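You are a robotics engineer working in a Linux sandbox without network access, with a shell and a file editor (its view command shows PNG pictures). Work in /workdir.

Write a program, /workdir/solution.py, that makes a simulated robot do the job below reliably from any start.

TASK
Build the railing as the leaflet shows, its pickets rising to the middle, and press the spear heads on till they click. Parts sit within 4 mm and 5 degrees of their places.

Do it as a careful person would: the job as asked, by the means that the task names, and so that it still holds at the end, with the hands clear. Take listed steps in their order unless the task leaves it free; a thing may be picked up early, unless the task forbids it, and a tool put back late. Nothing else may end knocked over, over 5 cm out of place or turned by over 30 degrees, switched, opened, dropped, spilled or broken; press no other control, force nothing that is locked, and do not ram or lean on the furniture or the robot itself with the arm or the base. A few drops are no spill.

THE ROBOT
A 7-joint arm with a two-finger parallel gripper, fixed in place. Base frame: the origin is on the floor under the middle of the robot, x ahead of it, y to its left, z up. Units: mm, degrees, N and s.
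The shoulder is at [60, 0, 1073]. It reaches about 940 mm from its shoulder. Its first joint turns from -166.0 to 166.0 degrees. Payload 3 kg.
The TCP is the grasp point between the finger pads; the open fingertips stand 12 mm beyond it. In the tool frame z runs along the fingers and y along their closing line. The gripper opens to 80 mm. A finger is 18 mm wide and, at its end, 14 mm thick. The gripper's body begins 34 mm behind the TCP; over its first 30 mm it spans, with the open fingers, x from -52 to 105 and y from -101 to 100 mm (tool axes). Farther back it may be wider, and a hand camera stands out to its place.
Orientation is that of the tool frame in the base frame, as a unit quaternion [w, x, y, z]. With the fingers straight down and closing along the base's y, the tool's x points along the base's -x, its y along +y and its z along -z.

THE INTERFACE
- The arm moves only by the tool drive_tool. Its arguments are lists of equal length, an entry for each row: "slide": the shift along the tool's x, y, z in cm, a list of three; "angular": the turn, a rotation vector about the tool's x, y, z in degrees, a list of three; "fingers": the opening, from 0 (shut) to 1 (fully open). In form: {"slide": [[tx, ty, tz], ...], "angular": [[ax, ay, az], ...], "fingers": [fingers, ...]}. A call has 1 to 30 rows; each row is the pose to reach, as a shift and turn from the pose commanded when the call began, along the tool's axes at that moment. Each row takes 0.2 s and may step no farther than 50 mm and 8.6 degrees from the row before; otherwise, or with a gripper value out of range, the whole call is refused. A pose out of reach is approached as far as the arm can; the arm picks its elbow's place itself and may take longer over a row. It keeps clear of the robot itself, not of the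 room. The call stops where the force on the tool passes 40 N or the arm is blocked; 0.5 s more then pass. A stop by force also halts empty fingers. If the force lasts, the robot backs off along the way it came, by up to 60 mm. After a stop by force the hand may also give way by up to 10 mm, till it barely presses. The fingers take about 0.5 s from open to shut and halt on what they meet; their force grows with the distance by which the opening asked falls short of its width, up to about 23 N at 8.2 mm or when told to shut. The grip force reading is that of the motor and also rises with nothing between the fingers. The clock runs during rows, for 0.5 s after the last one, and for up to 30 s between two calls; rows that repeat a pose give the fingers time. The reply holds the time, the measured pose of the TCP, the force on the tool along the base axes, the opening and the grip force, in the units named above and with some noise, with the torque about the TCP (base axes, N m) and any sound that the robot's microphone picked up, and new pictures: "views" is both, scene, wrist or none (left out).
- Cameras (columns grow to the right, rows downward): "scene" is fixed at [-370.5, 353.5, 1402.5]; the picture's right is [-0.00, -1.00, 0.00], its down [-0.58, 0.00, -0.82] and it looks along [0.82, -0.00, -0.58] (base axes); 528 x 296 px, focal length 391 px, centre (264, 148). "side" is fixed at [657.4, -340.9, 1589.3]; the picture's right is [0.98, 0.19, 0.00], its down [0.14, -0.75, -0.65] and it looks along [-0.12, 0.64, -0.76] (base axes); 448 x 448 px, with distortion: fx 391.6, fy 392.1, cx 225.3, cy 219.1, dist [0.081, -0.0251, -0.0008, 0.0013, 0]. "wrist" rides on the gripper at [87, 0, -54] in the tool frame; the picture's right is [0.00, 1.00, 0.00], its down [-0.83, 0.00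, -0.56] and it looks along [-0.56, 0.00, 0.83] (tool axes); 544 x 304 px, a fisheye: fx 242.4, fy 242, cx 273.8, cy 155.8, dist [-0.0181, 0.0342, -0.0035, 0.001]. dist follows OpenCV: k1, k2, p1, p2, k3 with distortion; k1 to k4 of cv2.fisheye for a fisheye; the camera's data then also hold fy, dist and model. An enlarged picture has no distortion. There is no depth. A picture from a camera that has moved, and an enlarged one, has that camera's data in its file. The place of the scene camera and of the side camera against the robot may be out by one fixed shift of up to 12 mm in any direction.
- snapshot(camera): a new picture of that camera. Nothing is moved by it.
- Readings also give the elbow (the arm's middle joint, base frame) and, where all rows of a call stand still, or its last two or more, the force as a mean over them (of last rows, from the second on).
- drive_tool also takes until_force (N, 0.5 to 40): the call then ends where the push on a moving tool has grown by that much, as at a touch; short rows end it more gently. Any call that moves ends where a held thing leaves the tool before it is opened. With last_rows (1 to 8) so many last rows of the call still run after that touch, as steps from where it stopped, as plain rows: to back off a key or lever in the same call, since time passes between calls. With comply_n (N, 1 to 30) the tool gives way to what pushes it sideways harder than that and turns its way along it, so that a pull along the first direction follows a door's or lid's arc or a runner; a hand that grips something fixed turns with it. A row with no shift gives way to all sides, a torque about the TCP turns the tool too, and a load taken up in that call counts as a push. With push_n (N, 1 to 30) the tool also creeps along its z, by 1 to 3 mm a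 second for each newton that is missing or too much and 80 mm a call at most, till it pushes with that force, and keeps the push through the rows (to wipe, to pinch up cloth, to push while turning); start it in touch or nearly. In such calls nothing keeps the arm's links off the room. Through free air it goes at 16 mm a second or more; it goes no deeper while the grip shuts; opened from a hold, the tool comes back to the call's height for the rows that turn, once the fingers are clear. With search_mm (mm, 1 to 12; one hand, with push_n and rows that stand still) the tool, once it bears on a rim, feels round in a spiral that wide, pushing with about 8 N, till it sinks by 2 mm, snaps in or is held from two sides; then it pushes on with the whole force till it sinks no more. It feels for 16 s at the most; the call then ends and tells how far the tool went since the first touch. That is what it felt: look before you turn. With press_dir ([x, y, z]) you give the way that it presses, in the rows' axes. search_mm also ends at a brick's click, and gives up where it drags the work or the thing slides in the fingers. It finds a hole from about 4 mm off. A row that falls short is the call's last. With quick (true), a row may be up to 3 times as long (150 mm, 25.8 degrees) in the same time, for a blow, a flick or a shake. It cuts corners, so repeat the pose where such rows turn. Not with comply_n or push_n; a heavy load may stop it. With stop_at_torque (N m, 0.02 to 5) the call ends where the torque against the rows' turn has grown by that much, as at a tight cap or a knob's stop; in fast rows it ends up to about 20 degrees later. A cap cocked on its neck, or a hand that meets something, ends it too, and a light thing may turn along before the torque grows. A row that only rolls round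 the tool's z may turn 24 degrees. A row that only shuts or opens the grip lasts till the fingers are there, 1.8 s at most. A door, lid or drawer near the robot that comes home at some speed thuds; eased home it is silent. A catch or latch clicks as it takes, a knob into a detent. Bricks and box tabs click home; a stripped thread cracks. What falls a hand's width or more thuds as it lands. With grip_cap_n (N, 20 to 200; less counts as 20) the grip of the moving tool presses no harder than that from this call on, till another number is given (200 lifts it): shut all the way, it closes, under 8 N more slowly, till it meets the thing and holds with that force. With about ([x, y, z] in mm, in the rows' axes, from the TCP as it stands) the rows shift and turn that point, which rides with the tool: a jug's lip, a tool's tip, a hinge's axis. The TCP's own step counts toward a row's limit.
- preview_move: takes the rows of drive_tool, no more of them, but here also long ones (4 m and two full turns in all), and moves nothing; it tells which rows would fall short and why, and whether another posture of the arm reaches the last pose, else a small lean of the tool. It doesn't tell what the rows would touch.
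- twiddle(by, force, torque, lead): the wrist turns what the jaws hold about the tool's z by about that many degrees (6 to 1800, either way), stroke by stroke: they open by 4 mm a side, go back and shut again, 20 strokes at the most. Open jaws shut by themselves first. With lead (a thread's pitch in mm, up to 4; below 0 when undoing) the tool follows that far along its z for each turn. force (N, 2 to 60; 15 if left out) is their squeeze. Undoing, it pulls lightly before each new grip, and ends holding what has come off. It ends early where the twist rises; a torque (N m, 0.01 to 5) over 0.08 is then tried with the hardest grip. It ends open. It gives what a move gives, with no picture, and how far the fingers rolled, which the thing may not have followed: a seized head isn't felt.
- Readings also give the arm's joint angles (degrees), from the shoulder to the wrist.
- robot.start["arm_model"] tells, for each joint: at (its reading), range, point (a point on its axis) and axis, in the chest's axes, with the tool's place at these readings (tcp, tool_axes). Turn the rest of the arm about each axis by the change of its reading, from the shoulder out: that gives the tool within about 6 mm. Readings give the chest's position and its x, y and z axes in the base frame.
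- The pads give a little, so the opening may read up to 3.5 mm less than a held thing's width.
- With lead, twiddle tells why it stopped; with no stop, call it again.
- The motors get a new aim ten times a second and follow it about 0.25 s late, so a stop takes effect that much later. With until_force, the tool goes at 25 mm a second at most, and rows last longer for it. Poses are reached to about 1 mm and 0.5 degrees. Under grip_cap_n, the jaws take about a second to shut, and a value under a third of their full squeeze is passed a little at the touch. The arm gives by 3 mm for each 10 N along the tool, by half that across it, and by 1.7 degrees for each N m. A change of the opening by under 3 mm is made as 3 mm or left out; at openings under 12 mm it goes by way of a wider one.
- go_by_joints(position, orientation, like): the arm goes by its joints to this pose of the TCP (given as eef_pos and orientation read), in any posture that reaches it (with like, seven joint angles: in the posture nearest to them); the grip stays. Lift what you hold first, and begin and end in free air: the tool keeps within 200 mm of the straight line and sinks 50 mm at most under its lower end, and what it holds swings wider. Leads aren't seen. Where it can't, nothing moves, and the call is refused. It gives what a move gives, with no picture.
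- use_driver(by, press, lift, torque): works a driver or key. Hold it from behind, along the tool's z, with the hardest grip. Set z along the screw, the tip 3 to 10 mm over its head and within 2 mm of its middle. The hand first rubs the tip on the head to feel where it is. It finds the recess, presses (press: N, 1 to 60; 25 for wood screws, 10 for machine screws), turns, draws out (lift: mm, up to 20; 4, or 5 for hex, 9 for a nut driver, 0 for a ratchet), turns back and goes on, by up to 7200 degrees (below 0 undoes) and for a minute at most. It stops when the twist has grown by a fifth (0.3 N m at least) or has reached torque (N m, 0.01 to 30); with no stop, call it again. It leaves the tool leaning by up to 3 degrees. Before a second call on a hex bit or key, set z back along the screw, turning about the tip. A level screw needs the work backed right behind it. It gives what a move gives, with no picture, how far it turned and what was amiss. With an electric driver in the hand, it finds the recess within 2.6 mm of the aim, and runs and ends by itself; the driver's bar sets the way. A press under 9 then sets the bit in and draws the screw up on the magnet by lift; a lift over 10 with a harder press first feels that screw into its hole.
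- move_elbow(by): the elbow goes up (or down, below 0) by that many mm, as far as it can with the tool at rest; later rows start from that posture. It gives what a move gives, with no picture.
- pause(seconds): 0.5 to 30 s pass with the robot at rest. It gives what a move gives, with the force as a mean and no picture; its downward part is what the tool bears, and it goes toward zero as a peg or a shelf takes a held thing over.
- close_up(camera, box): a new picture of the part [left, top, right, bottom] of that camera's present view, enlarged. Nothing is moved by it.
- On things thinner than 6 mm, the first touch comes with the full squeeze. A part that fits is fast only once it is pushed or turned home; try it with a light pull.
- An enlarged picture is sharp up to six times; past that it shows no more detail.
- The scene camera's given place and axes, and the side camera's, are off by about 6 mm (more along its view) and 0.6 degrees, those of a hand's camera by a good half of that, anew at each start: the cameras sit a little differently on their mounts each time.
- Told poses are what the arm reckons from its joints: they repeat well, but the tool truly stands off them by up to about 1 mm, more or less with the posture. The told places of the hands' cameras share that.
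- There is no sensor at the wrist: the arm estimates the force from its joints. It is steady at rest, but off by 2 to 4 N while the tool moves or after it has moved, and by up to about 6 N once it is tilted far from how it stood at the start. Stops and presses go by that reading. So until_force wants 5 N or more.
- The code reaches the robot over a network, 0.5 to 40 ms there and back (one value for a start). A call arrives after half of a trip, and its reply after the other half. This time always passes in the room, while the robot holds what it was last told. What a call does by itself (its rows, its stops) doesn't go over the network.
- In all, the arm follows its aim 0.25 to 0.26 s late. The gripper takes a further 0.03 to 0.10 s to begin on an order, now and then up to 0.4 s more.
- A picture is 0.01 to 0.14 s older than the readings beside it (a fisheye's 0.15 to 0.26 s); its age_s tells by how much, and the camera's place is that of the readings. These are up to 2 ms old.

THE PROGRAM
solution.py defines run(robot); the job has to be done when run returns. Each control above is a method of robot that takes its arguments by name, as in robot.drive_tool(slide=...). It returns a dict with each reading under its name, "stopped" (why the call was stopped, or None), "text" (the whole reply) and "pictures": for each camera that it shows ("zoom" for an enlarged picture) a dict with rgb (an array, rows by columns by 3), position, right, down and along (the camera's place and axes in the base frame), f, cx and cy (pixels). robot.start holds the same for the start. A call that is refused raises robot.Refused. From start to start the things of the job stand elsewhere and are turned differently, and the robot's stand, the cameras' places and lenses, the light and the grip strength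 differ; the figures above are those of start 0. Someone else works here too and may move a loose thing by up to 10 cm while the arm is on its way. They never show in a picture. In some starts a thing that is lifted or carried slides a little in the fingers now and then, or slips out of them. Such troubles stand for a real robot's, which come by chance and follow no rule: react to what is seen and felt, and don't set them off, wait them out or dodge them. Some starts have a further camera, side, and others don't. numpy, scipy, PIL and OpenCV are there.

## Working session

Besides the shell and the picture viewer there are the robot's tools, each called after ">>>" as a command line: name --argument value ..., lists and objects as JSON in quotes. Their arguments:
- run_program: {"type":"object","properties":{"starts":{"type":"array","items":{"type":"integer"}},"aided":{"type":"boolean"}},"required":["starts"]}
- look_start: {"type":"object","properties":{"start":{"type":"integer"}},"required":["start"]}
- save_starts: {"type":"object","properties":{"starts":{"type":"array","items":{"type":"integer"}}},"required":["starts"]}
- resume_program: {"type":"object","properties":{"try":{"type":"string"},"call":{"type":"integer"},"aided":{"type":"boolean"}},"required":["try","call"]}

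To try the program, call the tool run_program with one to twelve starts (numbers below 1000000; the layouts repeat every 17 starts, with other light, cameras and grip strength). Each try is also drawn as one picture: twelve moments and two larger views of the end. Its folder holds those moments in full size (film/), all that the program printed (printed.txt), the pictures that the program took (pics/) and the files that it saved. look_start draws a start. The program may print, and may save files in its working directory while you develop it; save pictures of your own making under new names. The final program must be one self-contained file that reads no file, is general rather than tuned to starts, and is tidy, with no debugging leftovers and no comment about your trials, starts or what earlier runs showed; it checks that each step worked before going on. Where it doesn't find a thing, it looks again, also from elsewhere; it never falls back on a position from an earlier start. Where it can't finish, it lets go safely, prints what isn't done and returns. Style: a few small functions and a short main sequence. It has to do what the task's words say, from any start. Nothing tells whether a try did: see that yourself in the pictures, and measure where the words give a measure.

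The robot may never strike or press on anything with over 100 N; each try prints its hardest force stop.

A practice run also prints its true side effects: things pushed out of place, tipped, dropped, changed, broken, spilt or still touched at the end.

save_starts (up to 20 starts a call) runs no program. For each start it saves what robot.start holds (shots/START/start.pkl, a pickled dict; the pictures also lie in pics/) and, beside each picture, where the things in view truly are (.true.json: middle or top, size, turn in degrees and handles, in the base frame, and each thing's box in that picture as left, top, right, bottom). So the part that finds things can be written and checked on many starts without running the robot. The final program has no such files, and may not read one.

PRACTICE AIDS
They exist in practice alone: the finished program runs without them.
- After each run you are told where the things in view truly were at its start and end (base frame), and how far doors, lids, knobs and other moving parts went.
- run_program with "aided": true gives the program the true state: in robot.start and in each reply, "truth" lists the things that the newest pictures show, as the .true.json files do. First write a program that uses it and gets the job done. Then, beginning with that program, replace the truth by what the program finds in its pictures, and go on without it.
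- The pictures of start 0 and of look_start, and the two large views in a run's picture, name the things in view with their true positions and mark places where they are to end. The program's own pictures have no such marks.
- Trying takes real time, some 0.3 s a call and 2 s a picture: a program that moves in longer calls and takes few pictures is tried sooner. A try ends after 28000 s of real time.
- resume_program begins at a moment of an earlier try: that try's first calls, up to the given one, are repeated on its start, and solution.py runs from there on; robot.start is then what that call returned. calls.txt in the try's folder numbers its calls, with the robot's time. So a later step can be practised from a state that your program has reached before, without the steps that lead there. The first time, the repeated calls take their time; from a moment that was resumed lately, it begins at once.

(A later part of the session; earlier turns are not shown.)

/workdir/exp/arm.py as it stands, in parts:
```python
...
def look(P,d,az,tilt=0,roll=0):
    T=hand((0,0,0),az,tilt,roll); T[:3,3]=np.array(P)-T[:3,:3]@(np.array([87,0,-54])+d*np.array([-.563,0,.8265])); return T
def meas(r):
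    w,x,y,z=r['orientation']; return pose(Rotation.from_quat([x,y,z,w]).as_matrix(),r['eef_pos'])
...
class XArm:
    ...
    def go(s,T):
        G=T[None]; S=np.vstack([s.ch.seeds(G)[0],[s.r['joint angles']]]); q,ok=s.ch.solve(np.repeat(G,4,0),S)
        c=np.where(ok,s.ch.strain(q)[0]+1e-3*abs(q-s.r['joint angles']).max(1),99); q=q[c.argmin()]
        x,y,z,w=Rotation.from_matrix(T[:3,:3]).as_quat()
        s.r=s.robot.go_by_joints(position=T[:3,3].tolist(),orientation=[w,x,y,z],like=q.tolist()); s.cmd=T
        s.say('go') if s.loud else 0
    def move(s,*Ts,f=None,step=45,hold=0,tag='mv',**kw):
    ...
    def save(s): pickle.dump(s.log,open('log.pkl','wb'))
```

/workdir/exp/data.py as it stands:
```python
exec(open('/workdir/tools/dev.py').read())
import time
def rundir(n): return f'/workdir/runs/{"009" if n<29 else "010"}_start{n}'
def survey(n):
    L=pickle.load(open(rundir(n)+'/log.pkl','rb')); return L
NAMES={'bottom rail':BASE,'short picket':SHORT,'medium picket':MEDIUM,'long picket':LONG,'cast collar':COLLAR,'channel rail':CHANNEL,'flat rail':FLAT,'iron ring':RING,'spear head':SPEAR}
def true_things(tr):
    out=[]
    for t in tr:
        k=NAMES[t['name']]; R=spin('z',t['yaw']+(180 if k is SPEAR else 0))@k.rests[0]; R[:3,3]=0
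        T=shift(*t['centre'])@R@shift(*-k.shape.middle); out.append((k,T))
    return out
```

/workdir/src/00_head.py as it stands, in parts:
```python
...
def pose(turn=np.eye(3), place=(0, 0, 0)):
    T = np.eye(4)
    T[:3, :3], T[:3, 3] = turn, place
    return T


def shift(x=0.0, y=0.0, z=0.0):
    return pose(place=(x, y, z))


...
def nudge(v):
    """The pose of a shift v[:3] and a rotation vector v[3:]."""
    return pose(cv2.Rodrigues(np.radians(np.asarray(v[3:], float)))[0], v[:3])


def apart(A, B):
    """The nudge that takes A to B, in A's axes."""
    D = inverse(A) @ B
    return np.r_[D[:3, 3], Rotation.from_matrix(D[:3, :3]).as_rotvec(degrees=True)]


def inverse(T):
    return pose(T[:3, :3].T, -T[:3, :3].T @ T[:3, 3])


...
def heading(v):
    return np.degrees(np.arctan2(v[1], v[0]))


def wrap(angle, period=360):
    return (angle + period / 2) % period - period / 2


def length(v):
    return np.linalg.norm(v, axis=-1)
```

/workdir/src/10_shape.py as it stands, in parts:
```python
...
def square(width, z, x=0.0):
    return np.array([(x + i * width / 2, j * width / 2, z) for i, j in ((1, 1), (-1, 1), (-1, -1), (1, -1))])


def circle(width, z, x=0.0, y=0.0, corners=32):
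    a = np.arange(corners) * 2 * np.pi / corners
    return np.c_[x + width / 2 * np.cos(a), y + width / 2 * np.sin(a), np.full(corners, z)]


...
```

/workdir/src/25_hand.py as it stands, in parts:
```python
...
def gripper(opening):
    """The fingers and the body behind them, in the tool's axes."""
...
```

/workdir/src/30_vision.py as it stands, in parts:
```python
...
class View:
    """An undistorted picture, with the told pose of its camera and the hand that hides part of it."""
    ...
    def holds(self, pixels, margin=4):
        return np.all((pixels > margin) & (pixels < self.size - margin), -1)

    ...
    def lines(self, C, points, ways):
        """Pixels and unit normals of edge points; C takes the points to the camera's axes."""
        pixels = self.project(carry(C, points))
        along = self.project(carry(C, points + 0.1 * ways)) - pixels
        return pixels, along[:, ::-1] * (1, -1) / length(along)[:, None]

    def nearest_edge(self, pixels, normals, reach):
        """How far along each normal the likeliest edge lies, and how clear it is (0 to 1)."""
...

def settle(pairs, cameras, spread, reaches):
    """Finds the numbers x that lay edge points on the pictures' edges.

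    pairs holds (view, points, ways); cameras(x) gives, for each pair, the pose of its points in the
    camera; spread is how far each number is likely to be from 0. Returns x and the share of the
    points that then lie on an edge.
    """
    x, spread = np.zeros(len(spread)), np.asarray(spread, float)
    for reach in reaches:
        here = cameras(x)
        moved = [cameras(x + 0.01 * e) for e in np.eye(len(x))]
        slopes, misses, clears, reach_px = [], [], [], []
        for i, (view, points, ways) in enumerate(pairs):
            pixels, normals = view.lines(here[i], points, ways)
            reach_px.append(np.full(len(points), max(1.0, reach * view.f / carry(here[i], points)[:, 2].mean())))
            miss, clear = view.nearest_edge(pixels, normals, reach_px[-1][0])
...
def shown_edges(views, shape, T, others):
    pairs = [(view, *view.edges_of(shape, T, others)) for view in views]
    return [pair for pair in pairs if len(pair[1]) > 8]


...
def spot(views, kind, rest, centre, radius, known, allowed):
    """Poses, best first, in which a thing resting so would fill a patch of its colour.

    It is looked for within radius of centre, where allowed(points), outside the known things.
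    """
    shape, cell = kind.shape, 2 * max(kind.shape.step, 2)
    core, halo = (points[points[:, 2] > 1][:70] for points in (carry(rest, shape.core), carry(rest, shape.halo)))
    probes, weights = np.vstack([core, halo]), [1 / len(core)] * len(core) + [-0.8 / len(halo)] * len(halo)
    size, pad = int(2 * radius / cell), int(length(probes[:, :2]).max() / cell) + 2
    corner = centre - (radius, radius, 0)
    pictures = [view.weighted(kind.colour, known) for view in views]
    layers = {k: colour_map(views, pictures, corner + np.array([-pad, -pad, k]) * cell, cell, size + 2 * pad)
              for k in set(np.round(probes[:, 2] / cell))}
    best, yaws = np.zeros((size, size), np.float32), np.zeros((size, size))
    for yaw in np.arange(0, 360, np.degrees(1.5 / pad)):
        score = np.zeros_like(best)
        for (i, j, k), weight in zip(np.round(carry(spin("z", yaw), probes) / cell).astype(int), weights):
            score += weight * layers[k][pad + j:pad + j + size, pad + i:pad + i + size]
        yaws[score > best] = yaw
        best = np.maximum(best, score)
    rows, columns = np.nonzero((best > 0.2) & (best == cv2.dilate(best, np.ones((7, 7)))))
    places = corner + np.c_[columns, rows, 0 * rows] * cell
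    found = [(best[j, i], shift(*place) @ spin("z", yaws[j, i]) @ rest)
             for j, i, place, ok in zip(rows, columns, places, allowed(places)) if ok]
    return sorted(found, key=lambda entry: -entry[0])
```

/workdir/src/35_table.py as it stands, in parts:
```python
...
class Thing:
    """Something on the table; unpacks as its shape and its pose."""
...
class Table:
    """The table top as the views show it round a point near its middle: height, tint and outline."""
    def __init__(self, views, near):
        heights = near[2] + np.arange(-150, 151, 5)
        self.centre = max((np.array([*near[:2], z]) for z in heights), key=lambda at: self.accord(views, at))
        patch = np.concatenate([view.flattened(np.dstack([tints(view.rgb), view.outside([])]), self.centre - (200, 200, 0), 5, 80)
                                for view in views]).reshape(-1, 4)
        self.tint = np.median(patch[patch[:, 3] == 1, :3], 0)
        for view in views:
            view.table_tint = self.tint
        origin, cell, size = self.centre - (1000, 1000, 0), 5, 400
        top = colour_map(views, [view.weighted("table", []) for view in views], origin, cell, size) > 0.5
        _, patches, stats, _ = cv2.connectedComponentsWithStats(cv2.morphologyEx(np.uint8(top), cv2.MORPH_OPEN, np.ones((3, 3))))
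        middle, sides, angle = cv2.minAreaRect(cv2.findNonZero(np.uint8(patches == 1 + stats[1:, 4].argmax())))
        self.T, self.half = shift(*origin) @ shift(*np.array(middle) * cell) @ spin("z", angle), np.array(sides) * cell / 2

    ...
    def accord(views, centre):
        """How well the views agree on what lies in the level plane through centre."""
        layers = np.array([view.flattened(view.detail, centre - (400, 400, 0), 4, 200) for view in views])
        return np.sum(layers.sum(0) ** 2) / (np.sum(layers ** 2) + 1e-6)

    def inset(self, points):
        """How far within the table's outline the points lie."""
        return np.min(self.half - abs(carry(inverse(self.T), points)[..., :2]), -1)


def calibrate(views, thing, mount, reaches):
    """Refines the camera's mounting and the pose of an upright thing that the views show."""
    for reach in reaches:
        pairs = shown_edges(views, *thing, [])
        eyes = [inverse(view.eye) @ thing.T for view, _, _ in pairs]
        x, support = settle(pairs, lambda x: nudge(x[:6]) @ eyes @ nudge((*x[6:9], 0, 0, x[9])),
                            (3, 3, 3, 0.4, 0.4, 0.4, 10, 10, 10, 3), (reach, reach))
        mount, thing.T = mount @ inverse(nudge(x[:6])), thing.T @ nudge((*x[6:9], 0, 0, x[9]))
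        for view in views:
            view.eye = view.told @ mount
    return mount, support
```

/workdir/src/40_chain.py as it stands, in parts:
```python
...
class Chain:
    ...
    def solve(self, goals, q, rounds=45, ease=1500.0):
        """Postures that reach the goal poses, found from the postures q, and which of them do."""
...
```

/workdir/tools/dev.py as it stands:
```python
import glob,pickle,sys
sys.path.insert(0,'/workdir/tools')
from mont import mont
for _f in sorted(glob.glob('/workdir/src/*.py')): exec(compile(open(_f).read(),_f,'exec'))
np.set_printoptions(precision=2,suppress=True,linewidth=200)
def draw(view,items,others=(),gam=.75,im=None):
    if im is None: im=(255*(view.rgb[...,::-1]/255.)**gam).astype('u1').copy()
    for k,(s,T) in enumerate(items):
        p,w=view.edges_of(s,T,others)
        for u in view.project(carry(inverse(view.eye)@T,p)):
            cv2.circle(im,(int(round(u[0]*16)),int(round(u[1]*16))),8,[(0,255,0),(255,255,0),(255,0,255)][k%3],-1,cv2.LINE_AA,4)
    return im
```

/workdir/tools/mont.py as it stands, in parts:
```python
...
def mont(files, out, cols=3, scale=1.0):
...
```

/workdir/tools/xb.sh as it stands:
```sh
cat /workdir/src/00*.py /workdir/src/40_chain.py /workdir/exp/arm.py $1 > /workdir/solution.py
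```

```bash
cd /workdir && python - <<'EOF'
s=open('/workdir/src/30_vision.py').read()
s=s.replace('def settle(pairs, cameras, spread, reaches):','def settle(pairs, cameras, spread, reaches, start=0.0):')
s=s.replace('x, spread = np.zeros(len(spread)), np.asarray(spread, float)','x, spread = np.zeros(len(spread)) + start, np.asarray(spread, float)')
s=s.replace("points[points[:, 2] > 1][:70]","points[points[:, 2] > 1][:150]")
open('/workdir/src/30_vision.py','w').write(s)
s=open('/workdir/src/35_table.py').read()
i=s.index('def calibrate')
s=s[:i]+'''def calibrate(views, thing, mount, others, reaches):
    """The camera's mounting error and the pose of an upright thing that fit the views best, and how well."""
    pairs = shown_edges(views, *thing, others)
    eyes = [inverse(view.told) @ thing.T for view, _, _ in pairs]
    x, support = settle(pairs, lambda x: nudge(x[:6]) @ eyes @ nudge((*x[6:9], 0, 0, x[9])),
                        (4, 4, 4, 0.4, 0.4, 0.4, 20, 20, 20, 5), reaches, np.r_[apart(mount, np.eye(4)), 0, 0, 0, 0])
    return inverse(nudge(x[:6])), thing.T @ nudge((*x[6:9], 0, 0, x[9])), support
'''
s=s.replace("self.accord(views, at))","self.accord(views[:5], at))")
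open('/workdir/src/35_table.py','w').write(s)
EOF
cat > exp/s1.py <<'EOF'
exec(open('/workdir/exp/data.py').read())
MT=pickle.load(open('/workdir/tmp/mounts.pkl','rb'))
for n in range(17,34):
    L=survey(n); t0=time.time()
    views=[View(p,(gripper(80),M)) for tag,M,p,tr in L]
    M=L[2][1]; az=heading(M[:3,3]-[60,0,0]); near=np.array([60+560*np.cos(np.radians(az)),560*np.sin(np.radians(az)),790.])
    tb=Table(views,near); t1=time.time()
    c=spot(views,BASE,BASE.rests[0],tb.centre,450,[],lambda p:tb.inset(p)>0); t2=time.time()
    truth=[T for l in L for k,T in true_things(l[3]) if k is BASE][0]
    for s,T in c[:3]:
        b=Thing(BASE,T); e0=apart(truth,b.T)
        mount,T,sup=calibrate(views,b,np.eye(4),[],(10,8,6,4,3,2,1.5,1,1,.7,.7,.5)); e=apart(truth,T)
        print(n,tb.centre[2],'spot',round(float(s),2),e0[:2],wrap(e0[5],180).round(1),'cal',e[:3],wrap(e[5],180).round(1),round(sup,2),apart(MT[n],mount))
EOF
python exp/s1.py
```

```text
17 745.0 spot 0.56 [ -13.6  -141.42] -4.5 cal [ -15.96 -141.73   -4.82] -3.6 0.41 [-0.45 -5.4   3.22  0.36 -0.15 -0.  ]
17 745.0 spot 0.52 [ 2.64 -0.48] 2.7 cal [ 1.35 -0.16 -3.48] 0.4 0.76 [-3.04 -0.93  0.81 -0.    0.2  -0.12]
17 745.0 spot 0.43 [59.37  3.2 ] 2.7 cal [ 65.77   1.96 -11.74] 0.5 0.4 [-3.28  0.64  3.62  0.4   0.22 -0.13]
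18 750.0 spot 0.58 [ -51.13 -151.29] -9.3 cal [ -53.66 -152.47   -2.95] -7.6 0.44 [-4.4  -1.05 -9.08 -0.47  0.32  0.05]
18 750.0 spot 0.58 [-0.94  0.48] 0.5 cal [-0.26 -1.38  6.92] -0.2 0.71 [-4.96 -1.88 -6.83 -0.39  0.45 -0.06]
18 750.0 spot 0.48 [52.84 -1.39] -0.3 cal [39.24 -0.07  2.39] -0.2 0.46 [-5.14 -1.82 -1.26 -0.27  0.44 -0.06]
19 755.0 spot 0.6 [-6.42 -1.5 ] -0.2 cal [-3.05 -1.17  4.13] 0.1 0.55 [-1.25 -2.04 -7.4  -0.28  0.07 -0.3 ]
19 755.0 spot 0.5 [-212.9     1.33] -87.1 cal [-210.94    8.05    9.6 ] -86.9 0.29 [-4.88  1.24 -3.41 -0.43  0.9   0.46]
19 755.0 spot 0.49 [-68.65  -1.5 ] 1.6 cal [-68.24  -0.84   8.08] 0.3 0.36 [-7.31  3.1  -8.31  0.2   0.64 -0.03]
20 760.0 spot 0.49 [-2.4  -0.42] 0.7 cal [-1.13 -1.79  6.22] -0.3 0.59 [-1.44  2.78 -6.86  0.12  0.08  0.09]
20 760.0 spot 0.38 [80.02  2.32] 2.4 cal [82.48  0.88 19.21] 2.0 0.27 [-4.92  0.09 -4.27 -0.07 -0.   -1.  ]
20 760.0 spot 0.38 [ -50.58 -121.81] -2.1 cal [ -48.09 -123.43    2.9 ] -1.2 0.4 [-0.74 -6.74 -2.34  0.01 -0.15 -0.94]
21 750.0 spot 0.5 [-1.13 -1.42] -1.1 cal [-2.12 -1.59  0.35] -0.0 0.69 [-11.78   3.4   -4.22   0.25   0.9   -0.12]
21 750.0 spot 0.5 [ -11.39 -148.14] 0.7 cal [ -15.89 -145.46  -18.81] 1.6 0.32 [-8.7  -2.53  1.45  0.13  1.01 -0.31]
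21 750.0 spot 0.43 [  62.37 -147.62] 0.7 cal [  64.36 -146.89  -11.46] 1.2 0.25 [-10.08  -4.27  -2.18   0.02   0.67  -0.01]
22 745.0 spot 0.56 [0.57 1.39] 1.2 cal [1.87 1.9  9.27] 0.3 0.68 [-5.05 -1.66 -7.86 -0.42  0.44  0.03]
22 745.0 spot 0.56 [  3.85 155.71] -12.1 cal [  0.67 156.72  -1.59] -12.1 0.37 [ 0.37 -6.74  0.89 -0.94  0.56  0.53]
22 745.0 spot 0.45 [-55.     1.64] 0.4 cal [-56.16  -1.41  -1.52] 0.9 0.35 [-1.99 -7.98 -3.98 -0.5   0.68 -0.45]
23 740.0 spot 0.57 [1.34 1.73] 1.3 cal [ 0.8   1.18 -3.91] 0.1 0.67 [-1.82 -3.59  0.48 -0.32  0.18 -0.  ]
23 740.0 spot 0.52 [-69.43   1.37] -0.4 cal [-70.9    0.07  -6.68] -0.1 0.38 [ 0.68 -9.28 -1.39 -0.3   0.15  0.32]
23 740.0 spot 0.41 [-227.95  -80.83] 81.9 cal [-225.41  -76.32   -2.33] 81.2 0.29 [ 0.43 -8.44  9.57 -0.18  0.21  0.91]
24 740.0 spot 0.57 [ 58.18 229.27] 1.7 cal [ 58.52 225.04 -34.05] 0.8 0.3 [-0.15  2.94  3.08 -0.01  0.24 -0.16]
24 740.0 spot 0.55 [-1.83  2.99] 0.7 cal [0.53 0.87 0.88] -0.4 0.75 [-0.08  1.07 -3.07  0.07 -0.05 -0.08]
24 740.0 spot 0.42 [-55.64   2.98] -0.1 cal [-48.51   0.8    0.27] -0.5 0.43 [-2.8   0.67  2.91  0.01  0.32 -0.1 ]
25 745.0 spot 0.57 [-1.27  2.61] -0.3 cal [ 0.44  1.35 -0.84] 0.2 0.64 [ 1.36  0.88 -0.3   0.1  -0.13  0.05]
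25 745.0 spot 0.51 [ -76.84 -133.1 ] 2.3 cal [ -83.79 -130.87   -6.85] 3.0 0.32 [ 0.82 -1.89  5.85  0.48 -0.26  0.2 ]
25 745.0 spot 0.47 [61.2   1.31] -0.3 cal [ 62.6    2.98 -11.53] 0.1 0.4 [ 1.59  2.62 -0.95  0.63 -0.27  0.18]
26 720.0 spot 0.47 [ -38.88 -117.74] -4.3 cal [ -37.64 -120.26  -30.68] -5.4 0.36 [ 2.38 -7.55  3.1  -0.62  0.02 -0.06]
26 720.0 spot 0.47 [ -58.73 -113.05] -6.1 cal [ -59.25 -116.82  -32.04] -5.8 0.37 [  2.36 -10.51   6.56  -0.66  -0.53   0.17]
26 720.0 spot 0.43 [-2.57  5.06] 1.9 cal [ 0.   -0.73 -0.37] 0.6 0.72 [ 1.36 -5.37 -1.61 -0.48 -0.1  -0.09]
27 740.0 spot 0.58 [-0.76 -4.9 ] -0.1 cal [-0.78 -1.87 -3.34] 0.2 0.74 [ 0.88 -0.69  2.06 -0.01 -0.02 -0.04]
27 740.0 spot 0.54 [124.61 188.91] -7.3 cal [125.93 189.38 -11.72] -7.3 0.37 [ 2.14 -8.2   7.28 -0.61 -0.63 -0.13]
27 740.0 spot 0.48 [ 76.79 193.1 ] -7.3 cal [ 83.27 192.22 -19.61] -7.1 0.36 [ 0.91 -0.96 11.21  0.2  -0.21 -0.14]
28 735.0 spot 0.6 [-5.51 -2.08] -1.8 cal [-0.68 -1.14 -5.5 ] 0.5 0.64 [ 0.39 -1.05  1.01  0.04  0.09 -0.15]
28 735.0 spot 0.57 [209.29  87.49] 89.5 cal [208.31  87.04 -18.6 ] -89.8 0.3 [-1.19  1.83  4.33  0.18  0.18 -0.22]
28 735.0 spot 0.52 [67.99  0.48] 1.8 cal [69.18 -0.42 -0.99] 0.2 0.4 [-2.68  3.2  -1.12  0.39  0.37  0.08]
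29 740.0 spot 0.58 [ 3.82 -0.74] 0.1 cal [ 3.1  -0.94  0.12] -0.3 0.75 [ 1.3  -2.43  0.16 -0.14 -0.38  0.16]
29 740.0 spot 0.54 [  63.22 -150.64] 19.0 cal [  68.14 -147.89  -23.72] 19.5 0.42 [ 2.75 -5.19  4.86 -0.06 -0.25 -0.06]
29 740.0 spot 0.51 [  91.5  -139.33] 20.8 cal [  91.07 -140.87   -1.76] 19.2 0.39 [ 2.03 -1.23  4.62 -0.32  0.02  0.44]
30 760.0 spot 0.57 [ 2.6  -1.34] -1.9 cal [ 1.27 -0.29  1.02] -0.3 0.72 [-0.41  0.21 -2.38 -0.02  0.07  0.14]
30 760.0 spot 0.55 [277.61 -68.42] 74.1 cal [278.53 -73.52   7.65] 73.7 0.28 [ 1.38 -4.03 -6.67  0.12 -0.44  1.09]
30 760.0 spot 0.44 [90.4  -2.97] -1.9 cal [87.91 -2.3   3.74] -1.0 0.29 [-1.38 -3.8  -5.03 -0.2   0.16  1.01]
31 745.0 spot 0.58 [ 2.32 -2.04] 0.2 cal [ 1.4  -1.39 -1.78] 0.2 0.72 [ 0.7  -0.32 -1.12 -0.01 -0.02  0.06]
31 745.0 spot 0.55 [-213.03  -85.15] -79.6 cal [-214.84  -79.6    10.58] -79.2 0.33 [-0.58  1.4   2.08 -0.31  0.48  0.72]
31 745.0 spot 0.48 [-91.38  -0.09] 0.2 cal [-85.68  -1.07  -6.9 ] 0.2 0.41 [-1.11 -2.4   2.46  0.05  0.18  0.01]
32 750.0 spot 0.57 [ -56.14 -170.  ] -2.3 cal [ -55.82 -168.79  -20.21] -0.5 0.31 [-3.55 -6.    0.83  0.04  0.67  0.01]
32 750.0 spot 0.54 [-0.14 -2.  ] 3.1 cal [ 1.56 -0.44 -0.69] -0.1 0.71 [ 0.92  3.21 -2.82  0.35 -0.01 -0.  ]
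32 750.0 spot 0.51 [ -20.14 -170.  ] -0.5 cal [ -24.06 -167.59  -13.74] -0.5 0.28 [-1.82 -4.25 -1.87 -0.32  0.55 -0.06]
33 755.0 spot 0.51 [  21.49 -158.73] 17.1 cal [  25.27 -157.45  -10.17] 17.8 0.31 [-6.05 -0.81 -2.53  0.38  0.25  0.46]
33 755.0 spot 0.51 [-1.69  0.39] -0.8 cal [-0.01  1.27  1.45] -0.3 0.7 [-2.56  1.59 -0.75 -0.01  0.12  0.15]
33 755.0 spot 0.46 [  64.18 -148.08] 17.1 cal [  61.61 -146.13   -7.65] 17.8 0.29 [-2.96 -1.89 -3.21  0.09  0.06  0.27]
```

```bash
cd /workdir && cat > exp/e6.py <<'EOF'
def run(robot):
    a=XArm(robot); tr=[t for t in robot.start['truth'] if t['name']=='bottom rail'][0]
    P=np.array(tr['centre']); az=heading(P-[60,0,0])
    def shot(tag,box):
        r=robot.close_up(camera='wrist',box=box); a.log.append((tag,meas(a.r),r['pictures']['zoom'],(r.get('truth'),a.r['finger_gap'])))
    a.move(shift(0,0,1200-a.cmd[2,3])@a.cmd,f=1)
    for d,daz,tilt,roll in ((380,0,0,0),(380,0,20,180),(380,0,10,90),(380,0,10,-90),(420,0,60,180),(420,-50,50,180),(420,50,50,180),(330,0,-10,0)):
        a.go(look(P,d,az+daz,tilt,roll)); a.move(hold=2); shot('base',[174,56,374,256])
    for f in (1,.6,.3,0):
        a.move(f=f,hold=4); shot('fing',[124,4,424,304]); shot('fing',[199,154,349,304])
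    a.save()
EOF
bash tools/xb.sh exp/e6.py
```

```text
(no output)
```

>>> run_program --starts '[0,1,3,4]' --aided true

```text
start 0: the program ran to its end; ended at 51 s after 37 calls; force stops 0; side effects: none; picture: runs/011_start0/film.png
truly, at the start (base frame, mm): bottom rail middle [452.0, 371.0, 759.0], turned -43.0 degrees; short picket middle [247.0, 634.0, 830.0], turned -47.0 degrees; medium picket middle [333.0, 541.0, 840.0], turned -47.0 degrees; long picket middle [219.0, 665.0, 850.0], turned -47.0 degrees; medium picket middle [276.0, 603.0, 840.0], turned -47.0 degrees; short picket middle [304.0, 572.0, 830.0], turned -47.0 degrees; cast collar middle [223.0, 429.0, 765.0], turned -176.0 degrees; cast collar middle [582.0, 475.0, 765.0], turned 114.0 degrees; cast collar middle [137.0, 608.0, 765.0], turned -45.0 degrees; channel rail middle [347.0, 280.0, 759.0], turned -47.0 degrees; flat rail middle [306.0, 242.0, 756.0], turned -47.0 degrees; iron ring middle [639.0, 238.0, 774.0], turned -81.0 degrees; iron ring middle [694.0, 247.0, 774.0], turned -81.0 degrees; iron ring middle [652.0, 155.0, 774.0], turned -81.0 degrees; iron ring middle [707.0, 164.0, 774.0], turned -81.0 degrees; spear head middle [575.0, -51.0, 749.0], turned -25.0 degrees
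truly, at the end (base frame, mm): bottom rail middle [452.0, 371.0, 759.0], turned -43.0 degrees; short picket middle [247.0, 634.0, 830.0], turned -47.0 degrees; medium picket middle [333.0, 541.0, 840.0], turned -47.0 degrees; long picket middle [219.0, 665.0, 850.0], turned -47.0 degrees; medium picket middle [276.0, 603.0, 840.0], turned -47.0 degrees; short picket middle [304.0, 572.0, 830.0], turned -47.0 degrees; cast collar middle [223.0, 429.0, 765.0], turned -176.0 degrees; cast collar middle [582.0, 475.0, 765.0], turned 114.0 degrees; cast collar middle [137.0, 608.0, 765.0], turned -45.0 degrees; channel rail middle [347.0, 280.0, 759.0], turned -47.0 degrees; flat rail middle [306.0, 242.0, 756.0], turned -47.0 degrees; iron ring middle [639.0, 238.0, 774.0], turned -81.0 degrees; iron ring middle [694.0, 247.0, 774.0], turned -81.0 degrees; iron ring middle [652.0, 155.0, 774.0], turned -81.0 degrees; iron ring middle [707.0, 164.0, 774.0], turned -81.0 degrees; spear head middle [575.0, -51.0, 749.0], turned -25.0 degrees

start 1: the program ran to its end; ended at 55 s after 37 calls; force stops 0; side effects: none; picture: runs/011_start1/film.png
truly, at the start (base frame, mm): bottom rail middle [536.0, 469.0, 759.0], turned -40.0 degrees; short picket middle [284.0, 752.0, 830.0], turned -36.0 degrees; medium picket middle [386.0, 678.0, 840.0], turned -36.0 degrees; long picket middle [250.0, 777.0, 850.0], turned -36.0 degrees; medium picket middle [318.0, 727.0, 840.0], turned -36.0 degrees; short picket middle [352.0, 703.0, 830.0], turned -36.0 degrees; cast collar middle [191.0, 638.0, 765.0], turned -50.0 degrees; cast collar middle [276.0, 532.0, 765.0], turned 115.0 degrees; cast collar middle [631.0, 654.0, 765.0], turned -116.0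 degrees; channel rail middle [400.0, 390.0, 759.0], turned -48.0 degrees; flat rail middle [358.0, 352.0, 756.0], turned -48.0 degrees; iron ring middle [744.0, 267.0, 774.0], turned -46.0 degrees; iron ring middle [785.0, 306.0, 774.0], turned -46.0 degrees; iron ring middle [803.0, 207.0, 774.0], turned -46.0 degrees; iron ring middle [843.0, 246.0, 774.0], turned -46.0 degrees; spear head middle [732.0, 204.0, 749.0], turned 145.0 degrees
truly, at the end (base frame, mm): bottom rail middle [536.0, 469.0, 759.0], turned -40.0 degrees; short picket middle [284.0, 752.0, 830.0], turned -36.0 degrees; medium picket middle [386.0, 678.0, 840.0], turned -36.0 degrees; long picket middle [250.0, 777.0, 850.0], turned -36.0 degrees; medium picket middle [318.0, 727.0, 840.0], turned -36.0 degrees; short picket middle [352.0, 703.0, 830.0], turned -36.0 degrees; cast collar middle [191.0, 638.0, 765.0], turned -50.0 degrees; cast collar middle [276.0, 532.0, 765.0], turned 115.0 degrees; cast collar middle [631.0, 654.0, 765.0], turned -116.0 degrees; channel rail middle [400.0, 390.0, 759.0], turned -48.0 degrees; flat rail middle [358.0, 352.0, 756.0], turned -48.0 degrees; iron ring middle [744.0, 267.0, 774.0], turned -46.0 degrees; iron ring middle [785.0, 306.0, 774.0], turned -46.0 degrees; iron ring middle [803.0, 207.0, 774.0], turned -46.0 degrees; iron ring middle [843.0, 246.0, 774.0], turned -46.0 degrees; spear head middle [732.0, 204.0, 749.0], turned 145.0 degrees

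start 3: the program ran to its end; ended at 51 s after 37 calls; force stops 0; side effects: none; picture: runs/011_start3/film.png
truly, at the start (base frame, mm): bottom rail middle [398.0, 490.0, 759.0], turned -41.0 degrees; short picket middle [185.0, 744.0, 830.0], turned -43.0 degrees; medium picket middle [278.0, 659.0, 840.0], turned -43.0 degrees; long picket middle [155.0, 772.0, 850.0], turned -43.0 degrees; medium picket middle [216.0, 716.0, 840.0], turned -43.0 degrees; short picket middle [247.0, 687.0, 830.0], turned -43.0 degrees; cast collar middle [52.0, 687.0, 765.0], turned 111.0 degrees; cast collar middle [271.0, 777.0, 765.0], turned 71.0 degrees; cast collar middle [52.0, 573.0, 765.0], turned -142.0 degrees; channel rail middle [296.0, 428.0, 759.0], turned -43.0 degrees; flat rail middle [258.0, 387.0, 756.0], turned -43.0 degrees; iron ring middle [620.0, 276.0, 774.0], turned -38.0 degrees; iron ring middle [655.0, 320.0, 774.0], turned -38.0 degrees; iron ring middle [686.0, 224.0, 774.0], turned -38.0 degrees; iron ring middle [721.0, 268.0, 774.0], turned -38.0 degrees; spear head middle [571.0, 540.0, 749.0], turned 146.0 degrees
truly, at the end (base frame, mm): bottom rail middle [398.0, 490.0, 759.0], turned -41.0 degrees; short picket middle [185.0, 744.0, 830.0], turned -43.0 degrees; medium picket middle [278.0, 659.0, 840.0], turned -43.0 degrees; long picket middle [155.0, 772.0, 850.0], turned -43.0 degrees; medium picket middle [216.0, 716.0, 840.0], turned -43.0 degrees; short picket middle [247.0, 687.0, 830.0], turned -43.0 degrees; cast collar middle [52.0, 687.0, 765.0], turned 111.0 degrees; cast collar middle [271.0, 777.0, 765.0], turned 71.0 degrees; cast collar middle [52.0, 573.0, 765.0], turned -142.0 degrees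; channel rail middle [296.0, 428.0, 759.0], turned -43.0 degrees; flat rail middle [258.0, 387.0, 756.0], turned -43.0 degrees; iron ring middle [620.0, 276.0, 774.0], turned -38.0 degrees; iron ring middle [655.0, 320.0, 774.0], turned -38.0 degrees; iron ring middle [686.0, 224.0, 774.0], turned -38.0 degrees; iron ring middle [721.0, 268.0, 774.0], turned -38.0 degrees; spear head middle [571.0, 540.0, 749.0], turned 146.0 degrees

start 4: the program ran to its end; ended at 51 s after 37 calls; force stops 0; side effects: none; picture: runs/011_start4/film.png
truly, at the start (base frame, mm): bottom rail middle [385.0, 489.0, 759.0], turned -41.0 degrees; short picket middle [166.0, 741.0, 830.0], turned -24.0 degrees; medium picket middle [281.0, 689.0, 840.0], turned -24.0 degrees; long picket middle [128.0, 758.0, 850.0], turned -24.0 degrees; medium picket middle [204.0, 723.0, 840.0], turned -24.0 degrees; short picket middle [243.0, 706.0, 830.0], turned -24.0 degrees; cast collar middle [125.0, 540.0, 765.0], turned 43.0 degrees; cast collar middle [178.0, 581.0, 765.0], turned 170.0 degrees; cast collar middle [422.0, 658.0, 765.0], turned -36.0 degrees; channel rail middle [287.0, 389.0, 759.0], turned -40.0 degrees; flat rail middle [251.0, 346.0, 756.0], turned -40.0 degrees; iron ring middle [584.0, 236.0, 774.0], turned -10.0 degrees; iron ring middle [594.0, 291.0, 774.0], turned -10.0 degrees; iron ring middle [667.0, 222.0, 774.0], turned -10.0 degrees; iron ring middle [677.0, 277.0, 774.0], turned -10.0 degrees; spear head middle [696.0, 98.0, 749.0], turned 48.0 degrees
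truly, at the end (base frame, mm): bottom rail middle [385.0, 489.0, 759.0], turned -41.0 degrees; short picket middle [166.0, 741.0, 830.0], turned -24.0 degrees; medium picket middle [281.0, 689.0, 840.0], turned -24.0 degrees; long picket middle [128.0, 758.0, 850.0], turned -24.0 degrees; medium picket middle [204.0, 723.0, 840.0], turned -24.0 degrees; short picket middle [243.0, 706.0, 830.0], turned -24.0 degrees; cast collar middle [125.0, 540.0, 765.0], turned 43.0 degrees; cast collar middle [178.0, 581.0, 765.0], turned 170.0 degrees; cast collar middle [422.0, 658.0, 765.0], turned -36.0 degrees; channel rail middle [287.0, 389.0, 759.0], turned -40.0 degrees; flat rail middle [251.0, 346.0, 756.0], turned -40.0 degrees; iron ring middle [584.0, 236.0, 774.0], turned -10.0 degrees; iron ring middle [594.0, 291.0, 774.0], turned -10.0 degrees; iron ring middle [667.0, 222.0, 774.0], turned -10.0 degrees; iron ring middle [677.0, 277.0, 774.0], turned -10.0 degrees; spear head middle [696.0, 98.0, 749.0], turned 48.0 degrees
```

```bash
cd /workdir && rm -f tmp/a.png && python - <<'EOF'
import pickle,cv2,numpy as np,sys
sys.path.insert(0,'tools'); from mont import mont
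L=pickle.load(open('runs/011_start0/log.pkl','rb'))
print([(l[0],l[2]['f'],l[2]['cx'],l[2]['cy'],l[3][1]) for l in L[8:]])
g=lambda im:(255*(im[...,::-1]/255.)**.6).astype('u1')
mont([g(L[i][2]['rgb']) for i in (8,10,12,14,13,15)],'tmp/a.png',3,1.0)
EOF
```

```text
[('fing', 322.2, 271.3, 276.2, 80.1), ('fing', 734.5, 271.0, 5.6, 80.1), ('fing', 322.2, 271.3, 276.2, 48.0), ('fing', 734.5, 271.0, 5.6, 48.0), ('fing', 322.2, 271.3, 276.2, 24.0), ('fing', 734.5, 271.0, 5.6, 24.0), ('fing', 322.2, 271.3, 276.2, 0.0), ('fing', 734.5, 271.0, 5.6, 0.0)]
```

View /workdir/tmp/a.png

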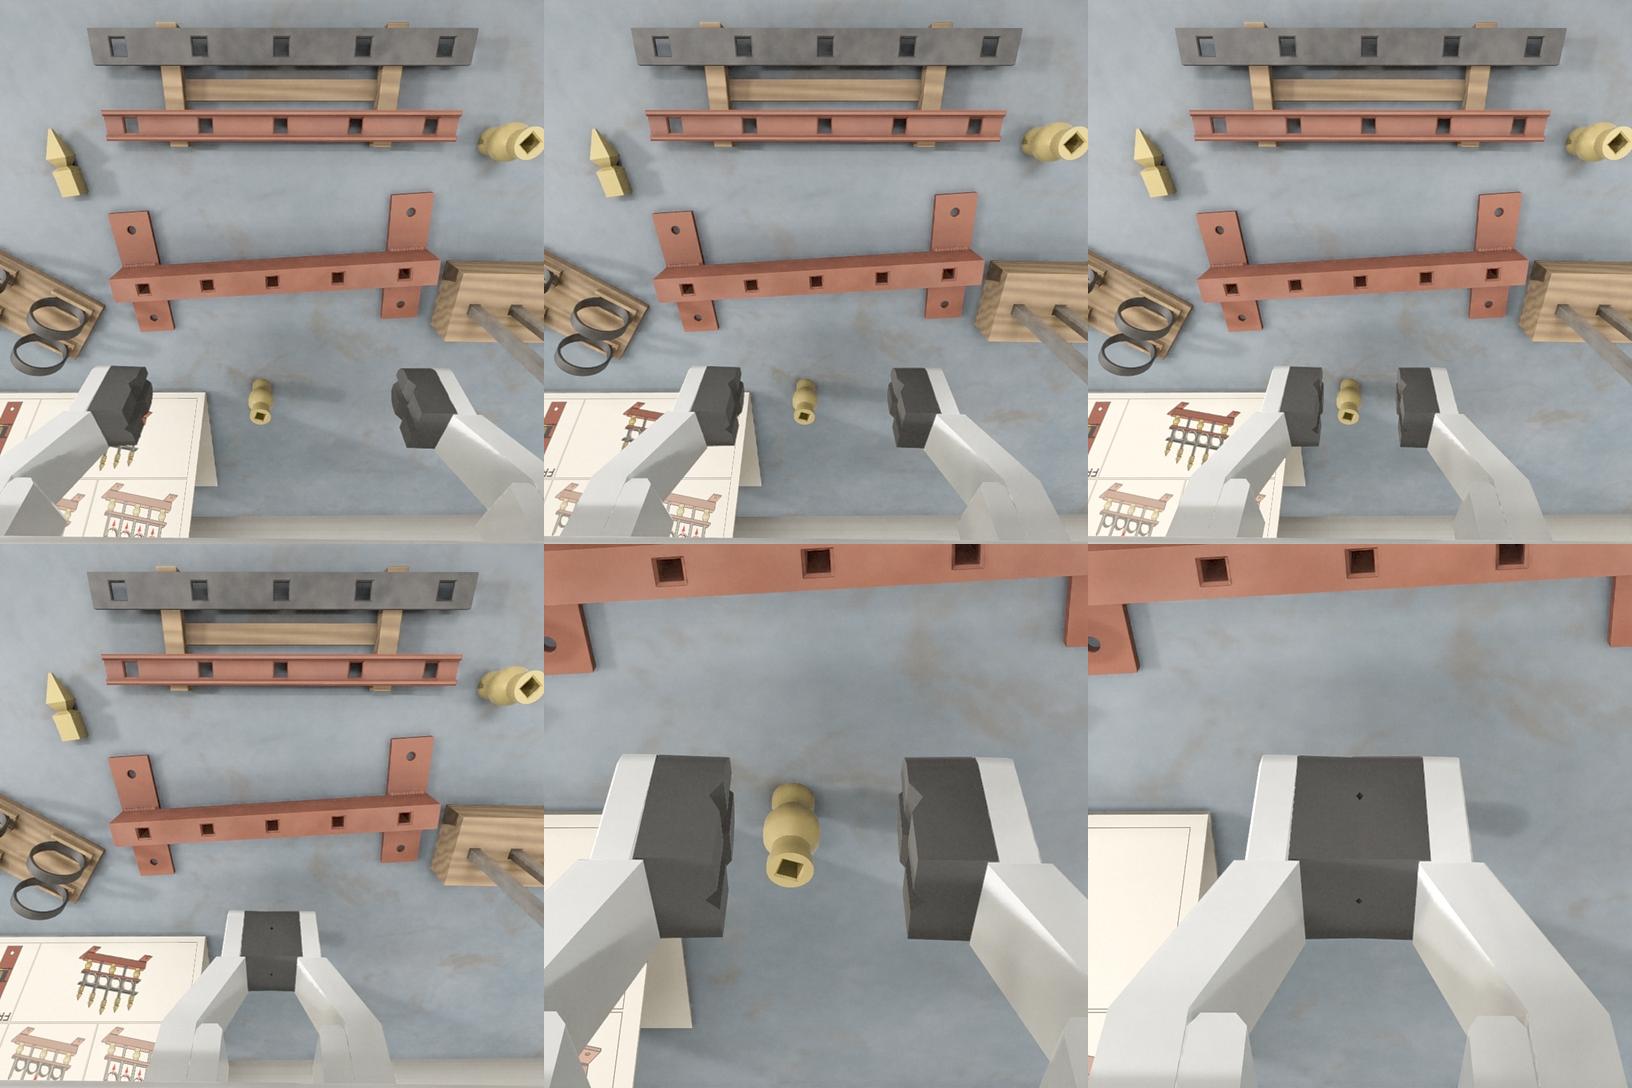

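```bash
cd /workdir && cat > exp/f1.py <<'EOF'
exec(open('/workdir/exp/data.py').read())
def seg(a,b,n=8):
    a,b=np.array(a,float),np.array(b,float); return a+(b-a)*np.linspace(.1,.9,n)[:,None],np.tile((b-a)/length(b-a),(n,1))
def pads(g,p):
    a,zt,zb,zc,b1,b2,b3,b4=p; P=[];W=[]
    for s in (1,-1):
        h=g/2
        for u,v in (((a,h+2,zt),(a,h+b1,zt)),((a,h+b1,zt),(a,h+b2,zb)),((a,h+b3,zb),(-a,h+b4,zc)),((-a,h+2,zc),(-a,h+b4,zc))):
            q,w=seg(np.array(u)*(1,s,1),np.array(v)*(1,s,1)); P.append(q); W.append(w)
    return np.vstack(P),np.vstack(W)
if __name__=='__main__':
  p0=np.array([8.8,12,-6,-6,8.6,8.6,7.6,7.6]); ims=[]
  for n in (0,1,3,4):
    L=pickle.load(open(f'/workdir/runs/011_start{n}/log.pkl','rb'))
    views=[View(l[2],(gripper(80),l[1])) for l in L]
    th=[Thing(k,T) for k,T in true_things(L[0][3][0])]; b=[t for t in th if t.kind is BASE][0]
    m,T,sup=calibrate(views[:8],b,np.eye(4),[t for t in th if t is not b],(6,4,3,2,1.5,1,.7,.5,.4,.4))
    print(n,apart(np.eye(4),m),apart(b.T,T),round(sup,2), apart(LENS,inverse(L[9][1])@views[9].told))
    fv=[(views[i],L[i][1],L[i][3][1]) for i in (8,10,12,14,11,13,15)]
    for v,_,_ in fv: v.eye=v.told@m
    p=p0.copy(); d=np.zeros(6)
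    for reach in (1.5,1,.7,.5,.3,.3,.2,.2):
        J=[];r=[];w=[]
        for v,M,g in fv:
            f=lambda p,d:(inverse(v.eye)@M@nudge(d),*pads(g,p))
            px,nm=v.lines(*f(p,d)); miss,cl=v.nearest_edge(px,nm,max(1,reach*v.f/105)); ok=v.holds(px)
            Jv=[np.sum((v.lines(*f(p+e[:8],d+e[8:]))[0]-px)*nm,1)/.01 for e in np.eye(14)*.01]
            J.append(np.array(Jv).T);r.append(miss);w.append(cl*ok/(1+(miss/max(1,reach*v.f/105))**2*2)**2)
        J,r,w=map(np.concatenate,(J,r,w)); pr=np.array([.001,.001,2,2,2,2,2,2,5,5,5,1,.001,1])**-2.
        x=np.linalg.solve(J.T@(J*w[:,None])+np.diag(pr),J.T@(w*r)-pr*np.r_[p-p0,d]); p+=x[:8]; d+=x[8:]
    print('   ',p,d,np.sqrt(np.sum(w*r*r)/w.sum()))
    v,M,g=fv[5]; im=(255*(v.rgb[...,::-1]/255.)**.6).astype('u1').copy()
    for u in v.lines(inverse(v.eye)@M@nudge(d),*pads(g,p))[0]: cv2.circle(im,tuple(u.round().astype(int)),1,(0,255,0),-1)
    ims.append(im[150:450])
  mont(ims,'/workdir/tmp/a.png',2,1)
EOF
rm -f tmp/a.png; python exp/f1.py
```

```text
0 [ 0.39  1.48 -1.99  0.03 -0.37 -0.26] [-0.32 -0.7   0.03  0.    0.    0.25] 0.9 [ 0.26 -1.1   0.24 -0.06  0.04  0.04]
    [ 8.8  12.   -3.23 -2.06  7.99  7.98  6.53  6.84] [ 4.13  0.33 -5.02 -0.08 -0.    0.06] 0.31043602309133006
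1 [-1.22  1.87 -6.66 -0.1   0.09  0.27] [-0.53  0.52 -0.26  0.    0.   -0.45] 0.86 [ 0.42  1.1   1.04  0.03 -0.    0.05]
    [ 8.8  12.   -5.85 -5.16  8.36  8.4   6.94  7.59] [ 1.81  0.69 -2.13 -0.69  0.   -1.21] 0.34199899214417273
3 [ 0.6   0.1  -4.99  0.06  0.18 -0.35] [-0.24 -0.53  0.42  0.    0.    0.19] 0.82 [-0.46  0.31  0.76  0.15  0.06  0.01]
    [ 8.8  12.   -3.24 -2.71  8.74  8.61  7.19  7.82] [ 1.59 -0.42 -3.97  0.65  0.    0.69] 0.3824889511006723
4 [ 0.28  1.06 -2.39 -0.07 -0.18  0.09] [ 0.45  1.22 -0.62  0.    0.   -0.28] 0.77 [0.26 0.91 0.86 0.06 0.02 0.04]
    [ 8.8  12.   -3.09 -4.34  7.9   7.92  7.92  7.11] [ 2.43  0.18 -2.46  0.    0.    0.09] 0.3595220314126403
```

View /workdir/tmp/a.png

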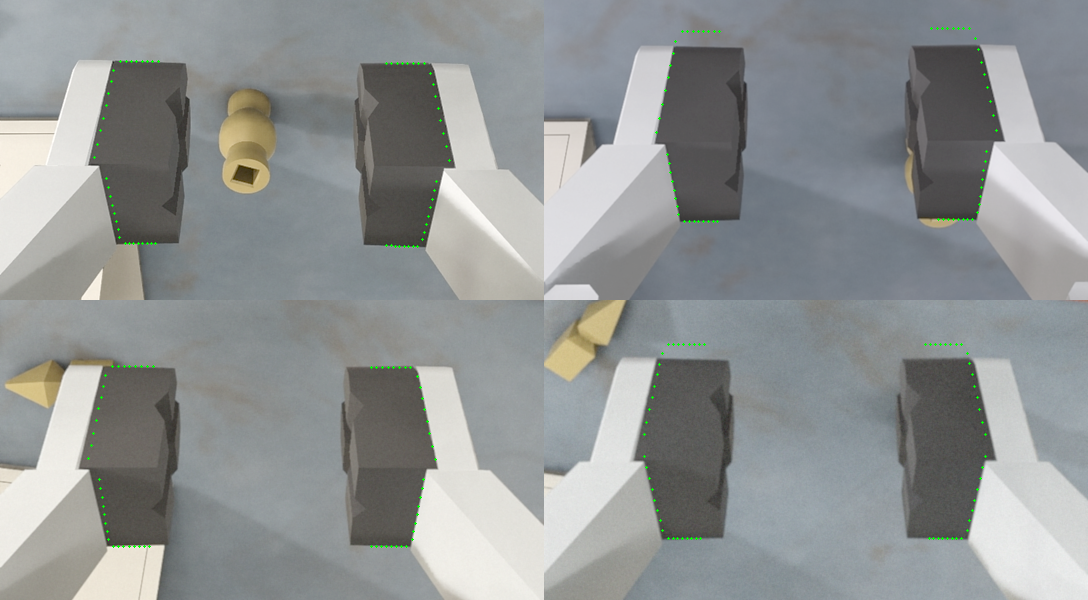

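```bash
cd /workdir && python - <<'EOF'
exec(open('/workdir/exp/data.py').read())
for n in (0,1):
    L=pickle.load(open(f'/workdir/runs/011_start{n}/log.pkl','rb'))
    for l in L[:10]:
        v=View(l[2],None); print(n,apart(LENS,inverse(l[1])@v.told), v.told[:3,3]-(l[1]@LENS)[:3,3])
    s=pickle.load(open(f'shots/{n}/start.pkl','rb')); w,x,y,z=s['orientation']; M=pose(Rotation.from_quat([x,y,z,w]).as_matrix(),s['eef_pos'])
    v=View(s['pictures']['wrist'],None); print('start',apart(LENS,inverse(M)@v.told),s['orientation'])
    print(l[1])
EOF
```

```text
0 [-0.09 -0.75 -0.15  0.03  0.03  0.06] [-0.45 -0.54 -0.3 ]
0 [-0.42  1.13  1.    0.14  0.03  0.03] [-1.26 -0.62 -0.69]
0 [-1.01  0.27  0.32  0.13  0.11 -0.01] [-0.43 -0.97 -0.28]
0 [ 0.99  0.37  0.43  0.05 -0.02 -0.11] [-1.07 -0.25 -0.31]
0 [-0.57  1.12  0.06  0.09 -0.02 -0.05] [-1.11 -0.26 -0.54]
0 [ 0.74  1.02  0.21  0.05 -0.02  0.03] [-1.   -0.64 -0.48]
0 [-0.79  0.86  0.53  0.02 -0.02 -0.06] [-0.75 -0.73 -0.74]
0 [ 0.26 -1.06  0.15 -0.06  0.04  0.05] [-0.84 -0.43 -0.58]
0 [ 0.26 -1.1   0.24 -0.06  0.04  0.04] [-0.84 -0.43 -0.68]
0 [ 0.26 -1.1   0.24 -0.06  0.04  0.04] [-0.84 -0.43 -0.68]
start [-0.7  -0.64  0.05 -0.    0.06  0.07] [0.0, 0.0, 1.0, 0.0]
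[[ -0.72  -0.69  -0.13 409.1 ]
 [ -0.68   0.73  -0.12 330.  ]
 [  0.17   0.    -0.99 992.  ]
 [  0.     0.     0.     1.  ]]
1 [0.18 0.81 1.49 0.05 0.05 0.04] [ 0.95  1.19 -0.77]
1 [-0.46 -0.86  0.27  0.06 -0.05  0.05] [ 0.23  0.87 -0.48]
1 [ 0.86 -0.25  0.6   0.12 -0.13  0.03] [ 0.77  0.58 -0.47]
1 [-1.33  0.45  0.62  0.03  0.04  0.03] [ 0.46  1.47 -0.02]
1 [-0.17 -0.68  0.93 -0.01  0.    0.15] [ 0.61  0.83 -0.54]
1 [-0.84 -0.22  0.49  0.02 -0.02  0.13] [ 0.42  0.81 -0.42]
1 [ 0.61 -0.59  1.13  0.08 -0.06  0.02] [ 0.54  0.92 -0.93]
1 [ 0.42  1.14  0.94  0.03 -0.    0.05] [ 0.72  1.31 -0.39]
1 [ 0.42  1.1   1.04  0.03 -0.    0.05] [ 0.72  1.31 -0.49]
1 [ 0.42  1.1   1.04  0.03 -0.    0.05] [ 0.72  1.31 -0.49]
start [ 1.1   0.88  0.84  0.09 -0.03  0.05] [0.0, 0.0, 1.0, 0.0]
[[ -0.7   -0.7   -0.12 493.8 ]
 [ -0.69   0.71  -0.12 427.7 ]
 [  0.17  -0.    -0.99 991.8 ]
 [  0.     0.     0.     1.  ]]
```

```bash
cd /workdir && python - <<'EOF'
exec(open('/workdir/exp/data.py').read())
for n in (0,1,3,4):
  L=pickle.load(open(f'/workdir/runs/011_start{n}/log.pkl','rb'))
  for mode in (0,1):
    views=[View(l[2],(gripper(80),l[1])) for l in L[:8]]
    if mode:
        for v,l in zip(views,L): v.told=v.eye=l[1]@LENS
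    th=[Thing(k,T) for k,T in true_things(L[0][3][0])]; b=[t for t in th if t.kind is BASE][0]; oth=[t for t in th if t is not b]
    m,T,sup=calibrate(views[:8],b,np.eye(4),oth,(6,4,3,2,1.5,1,.7,.5,.4,.4))
    e=[]
    for v in views:
        v.eye=v.told@m; U,s=fit([v],BASE,T,T,(2,2,.01,.01,.01,1),oth); e.append(apart(T,U)[[0,1,5]])
    print(n,mode,apart(np.eye(4),m),(T-b.T)[:3,3],round(sup,3),'rms',np.sqrt(np.mean(np.square(e),0)))
EOF
```

```text
Traceback (most recent call last):
  File "<stdin>", line 12, in <module>
  File "/workdir/src/30_vision.py", line 184, in fit
    colour = np.concatenate([view.sample(view.colours[kind.colour], view.pixels(T, core[view.open_to(T, core, others)]))
                                         ^^^^^^^^^^^^
  File "/workdir/src/30_vision.py", line 28, in colours
    tint = tints(self.rgb) - self.table_tint
           ~~~~~~~~~~~~~~~~^~~~~~~~~~~~~~~~~
TypeError: unsupported operand type(s) for -: 'float' and 'NoneType'
```

```bash
cd /workdir && python - <<'EOF'
exec(open('/workdir/exp/data.py').read())
for n in (0,1,3,4):
  L=pickle.load(open(f'/workdir/runs/011_start{n}/log.pkl','rb'))
  for mode in (0,1):
    views=[View(l[2],(gripper(80),l[1])) for l in L[:8]]
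    if mode:
        for v,l in zip(views,L): v.told=v.eye=l[1]@LENS
    th=[Thing(k,T) for k,T in true_things(L[0][3][0])]; b=[t for t in th if t.kind is BASE][0]; oth=[t for t in th if t is not b]
    m,T,sup=calibrate(views[:8],b,np.eye(4),oth,(6,4,3,2,1.5,1,.7,.5,.4,.4))
    e=[]
    for v in views:
        v.table_tint=np.array([-.1,.05,4.5]); v.eye=v.told@m; U,s=fit([v],BASE,T,T,(2,2,.01,.01,.01,1),oth); e.append(apart(T,U)[[0,1,5]])
    print(n,mode,apart(np.eye(4),m),(T-b.T)[:3,3],round(sup,3),'rms',np.sqrt(np.mean(np.square(e),0)))
EOF
```

```text
0 0 [ 0.39  1.48 -1.99  0.03 -0.37 -0.26] [-0.71 -0.3   0.03] 0.898 rms [0.14 0.1  0.02]
0 1 [ 0.64  1.62 -1.99  0.08 -0.38 -0.14] [-0.17 -0.12  0.6 ] 0.821 rms [0.26 0.35 0.06]
1 0 [-1.22  1.87 -6.66 -0.1   0.09  0.27] [-0.08  0.74 -0.26] 0.857 rms [0.1  0.16 0.03]
1 1 [-2.83  3.3  -6.5   0.11  0.29  0.2 ] [-0.29 -0.4   0.36] 0.837 rms [0.19 0.23 0.07]
3 0 [ 0.6   0.1  -4.99  0.06  0.18 -0.35] [-0.52 -0.24  0.42] 0.821 rms [0.14 0.12 0.03]
3 1 [ 0.77 -0.65 -3.99 -0.02  0.14 -0.53] [-0.36  0.   -0.02] 0.727 rms [0.4  0.37 0.07]
4 0 [ 0.28  1.06 -2.39 -0.07 -0.18  0.09] [ 1.14  0.62 -0.62] 0.77 rms [0.34 0.21 0.04]
4 1 [ 1.9   1.48 -1.79  0.04 -0.45  0.11] [ 0.91 -0.21 -0.63] 0.728 rms [0.58 0.3  0.05]
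```

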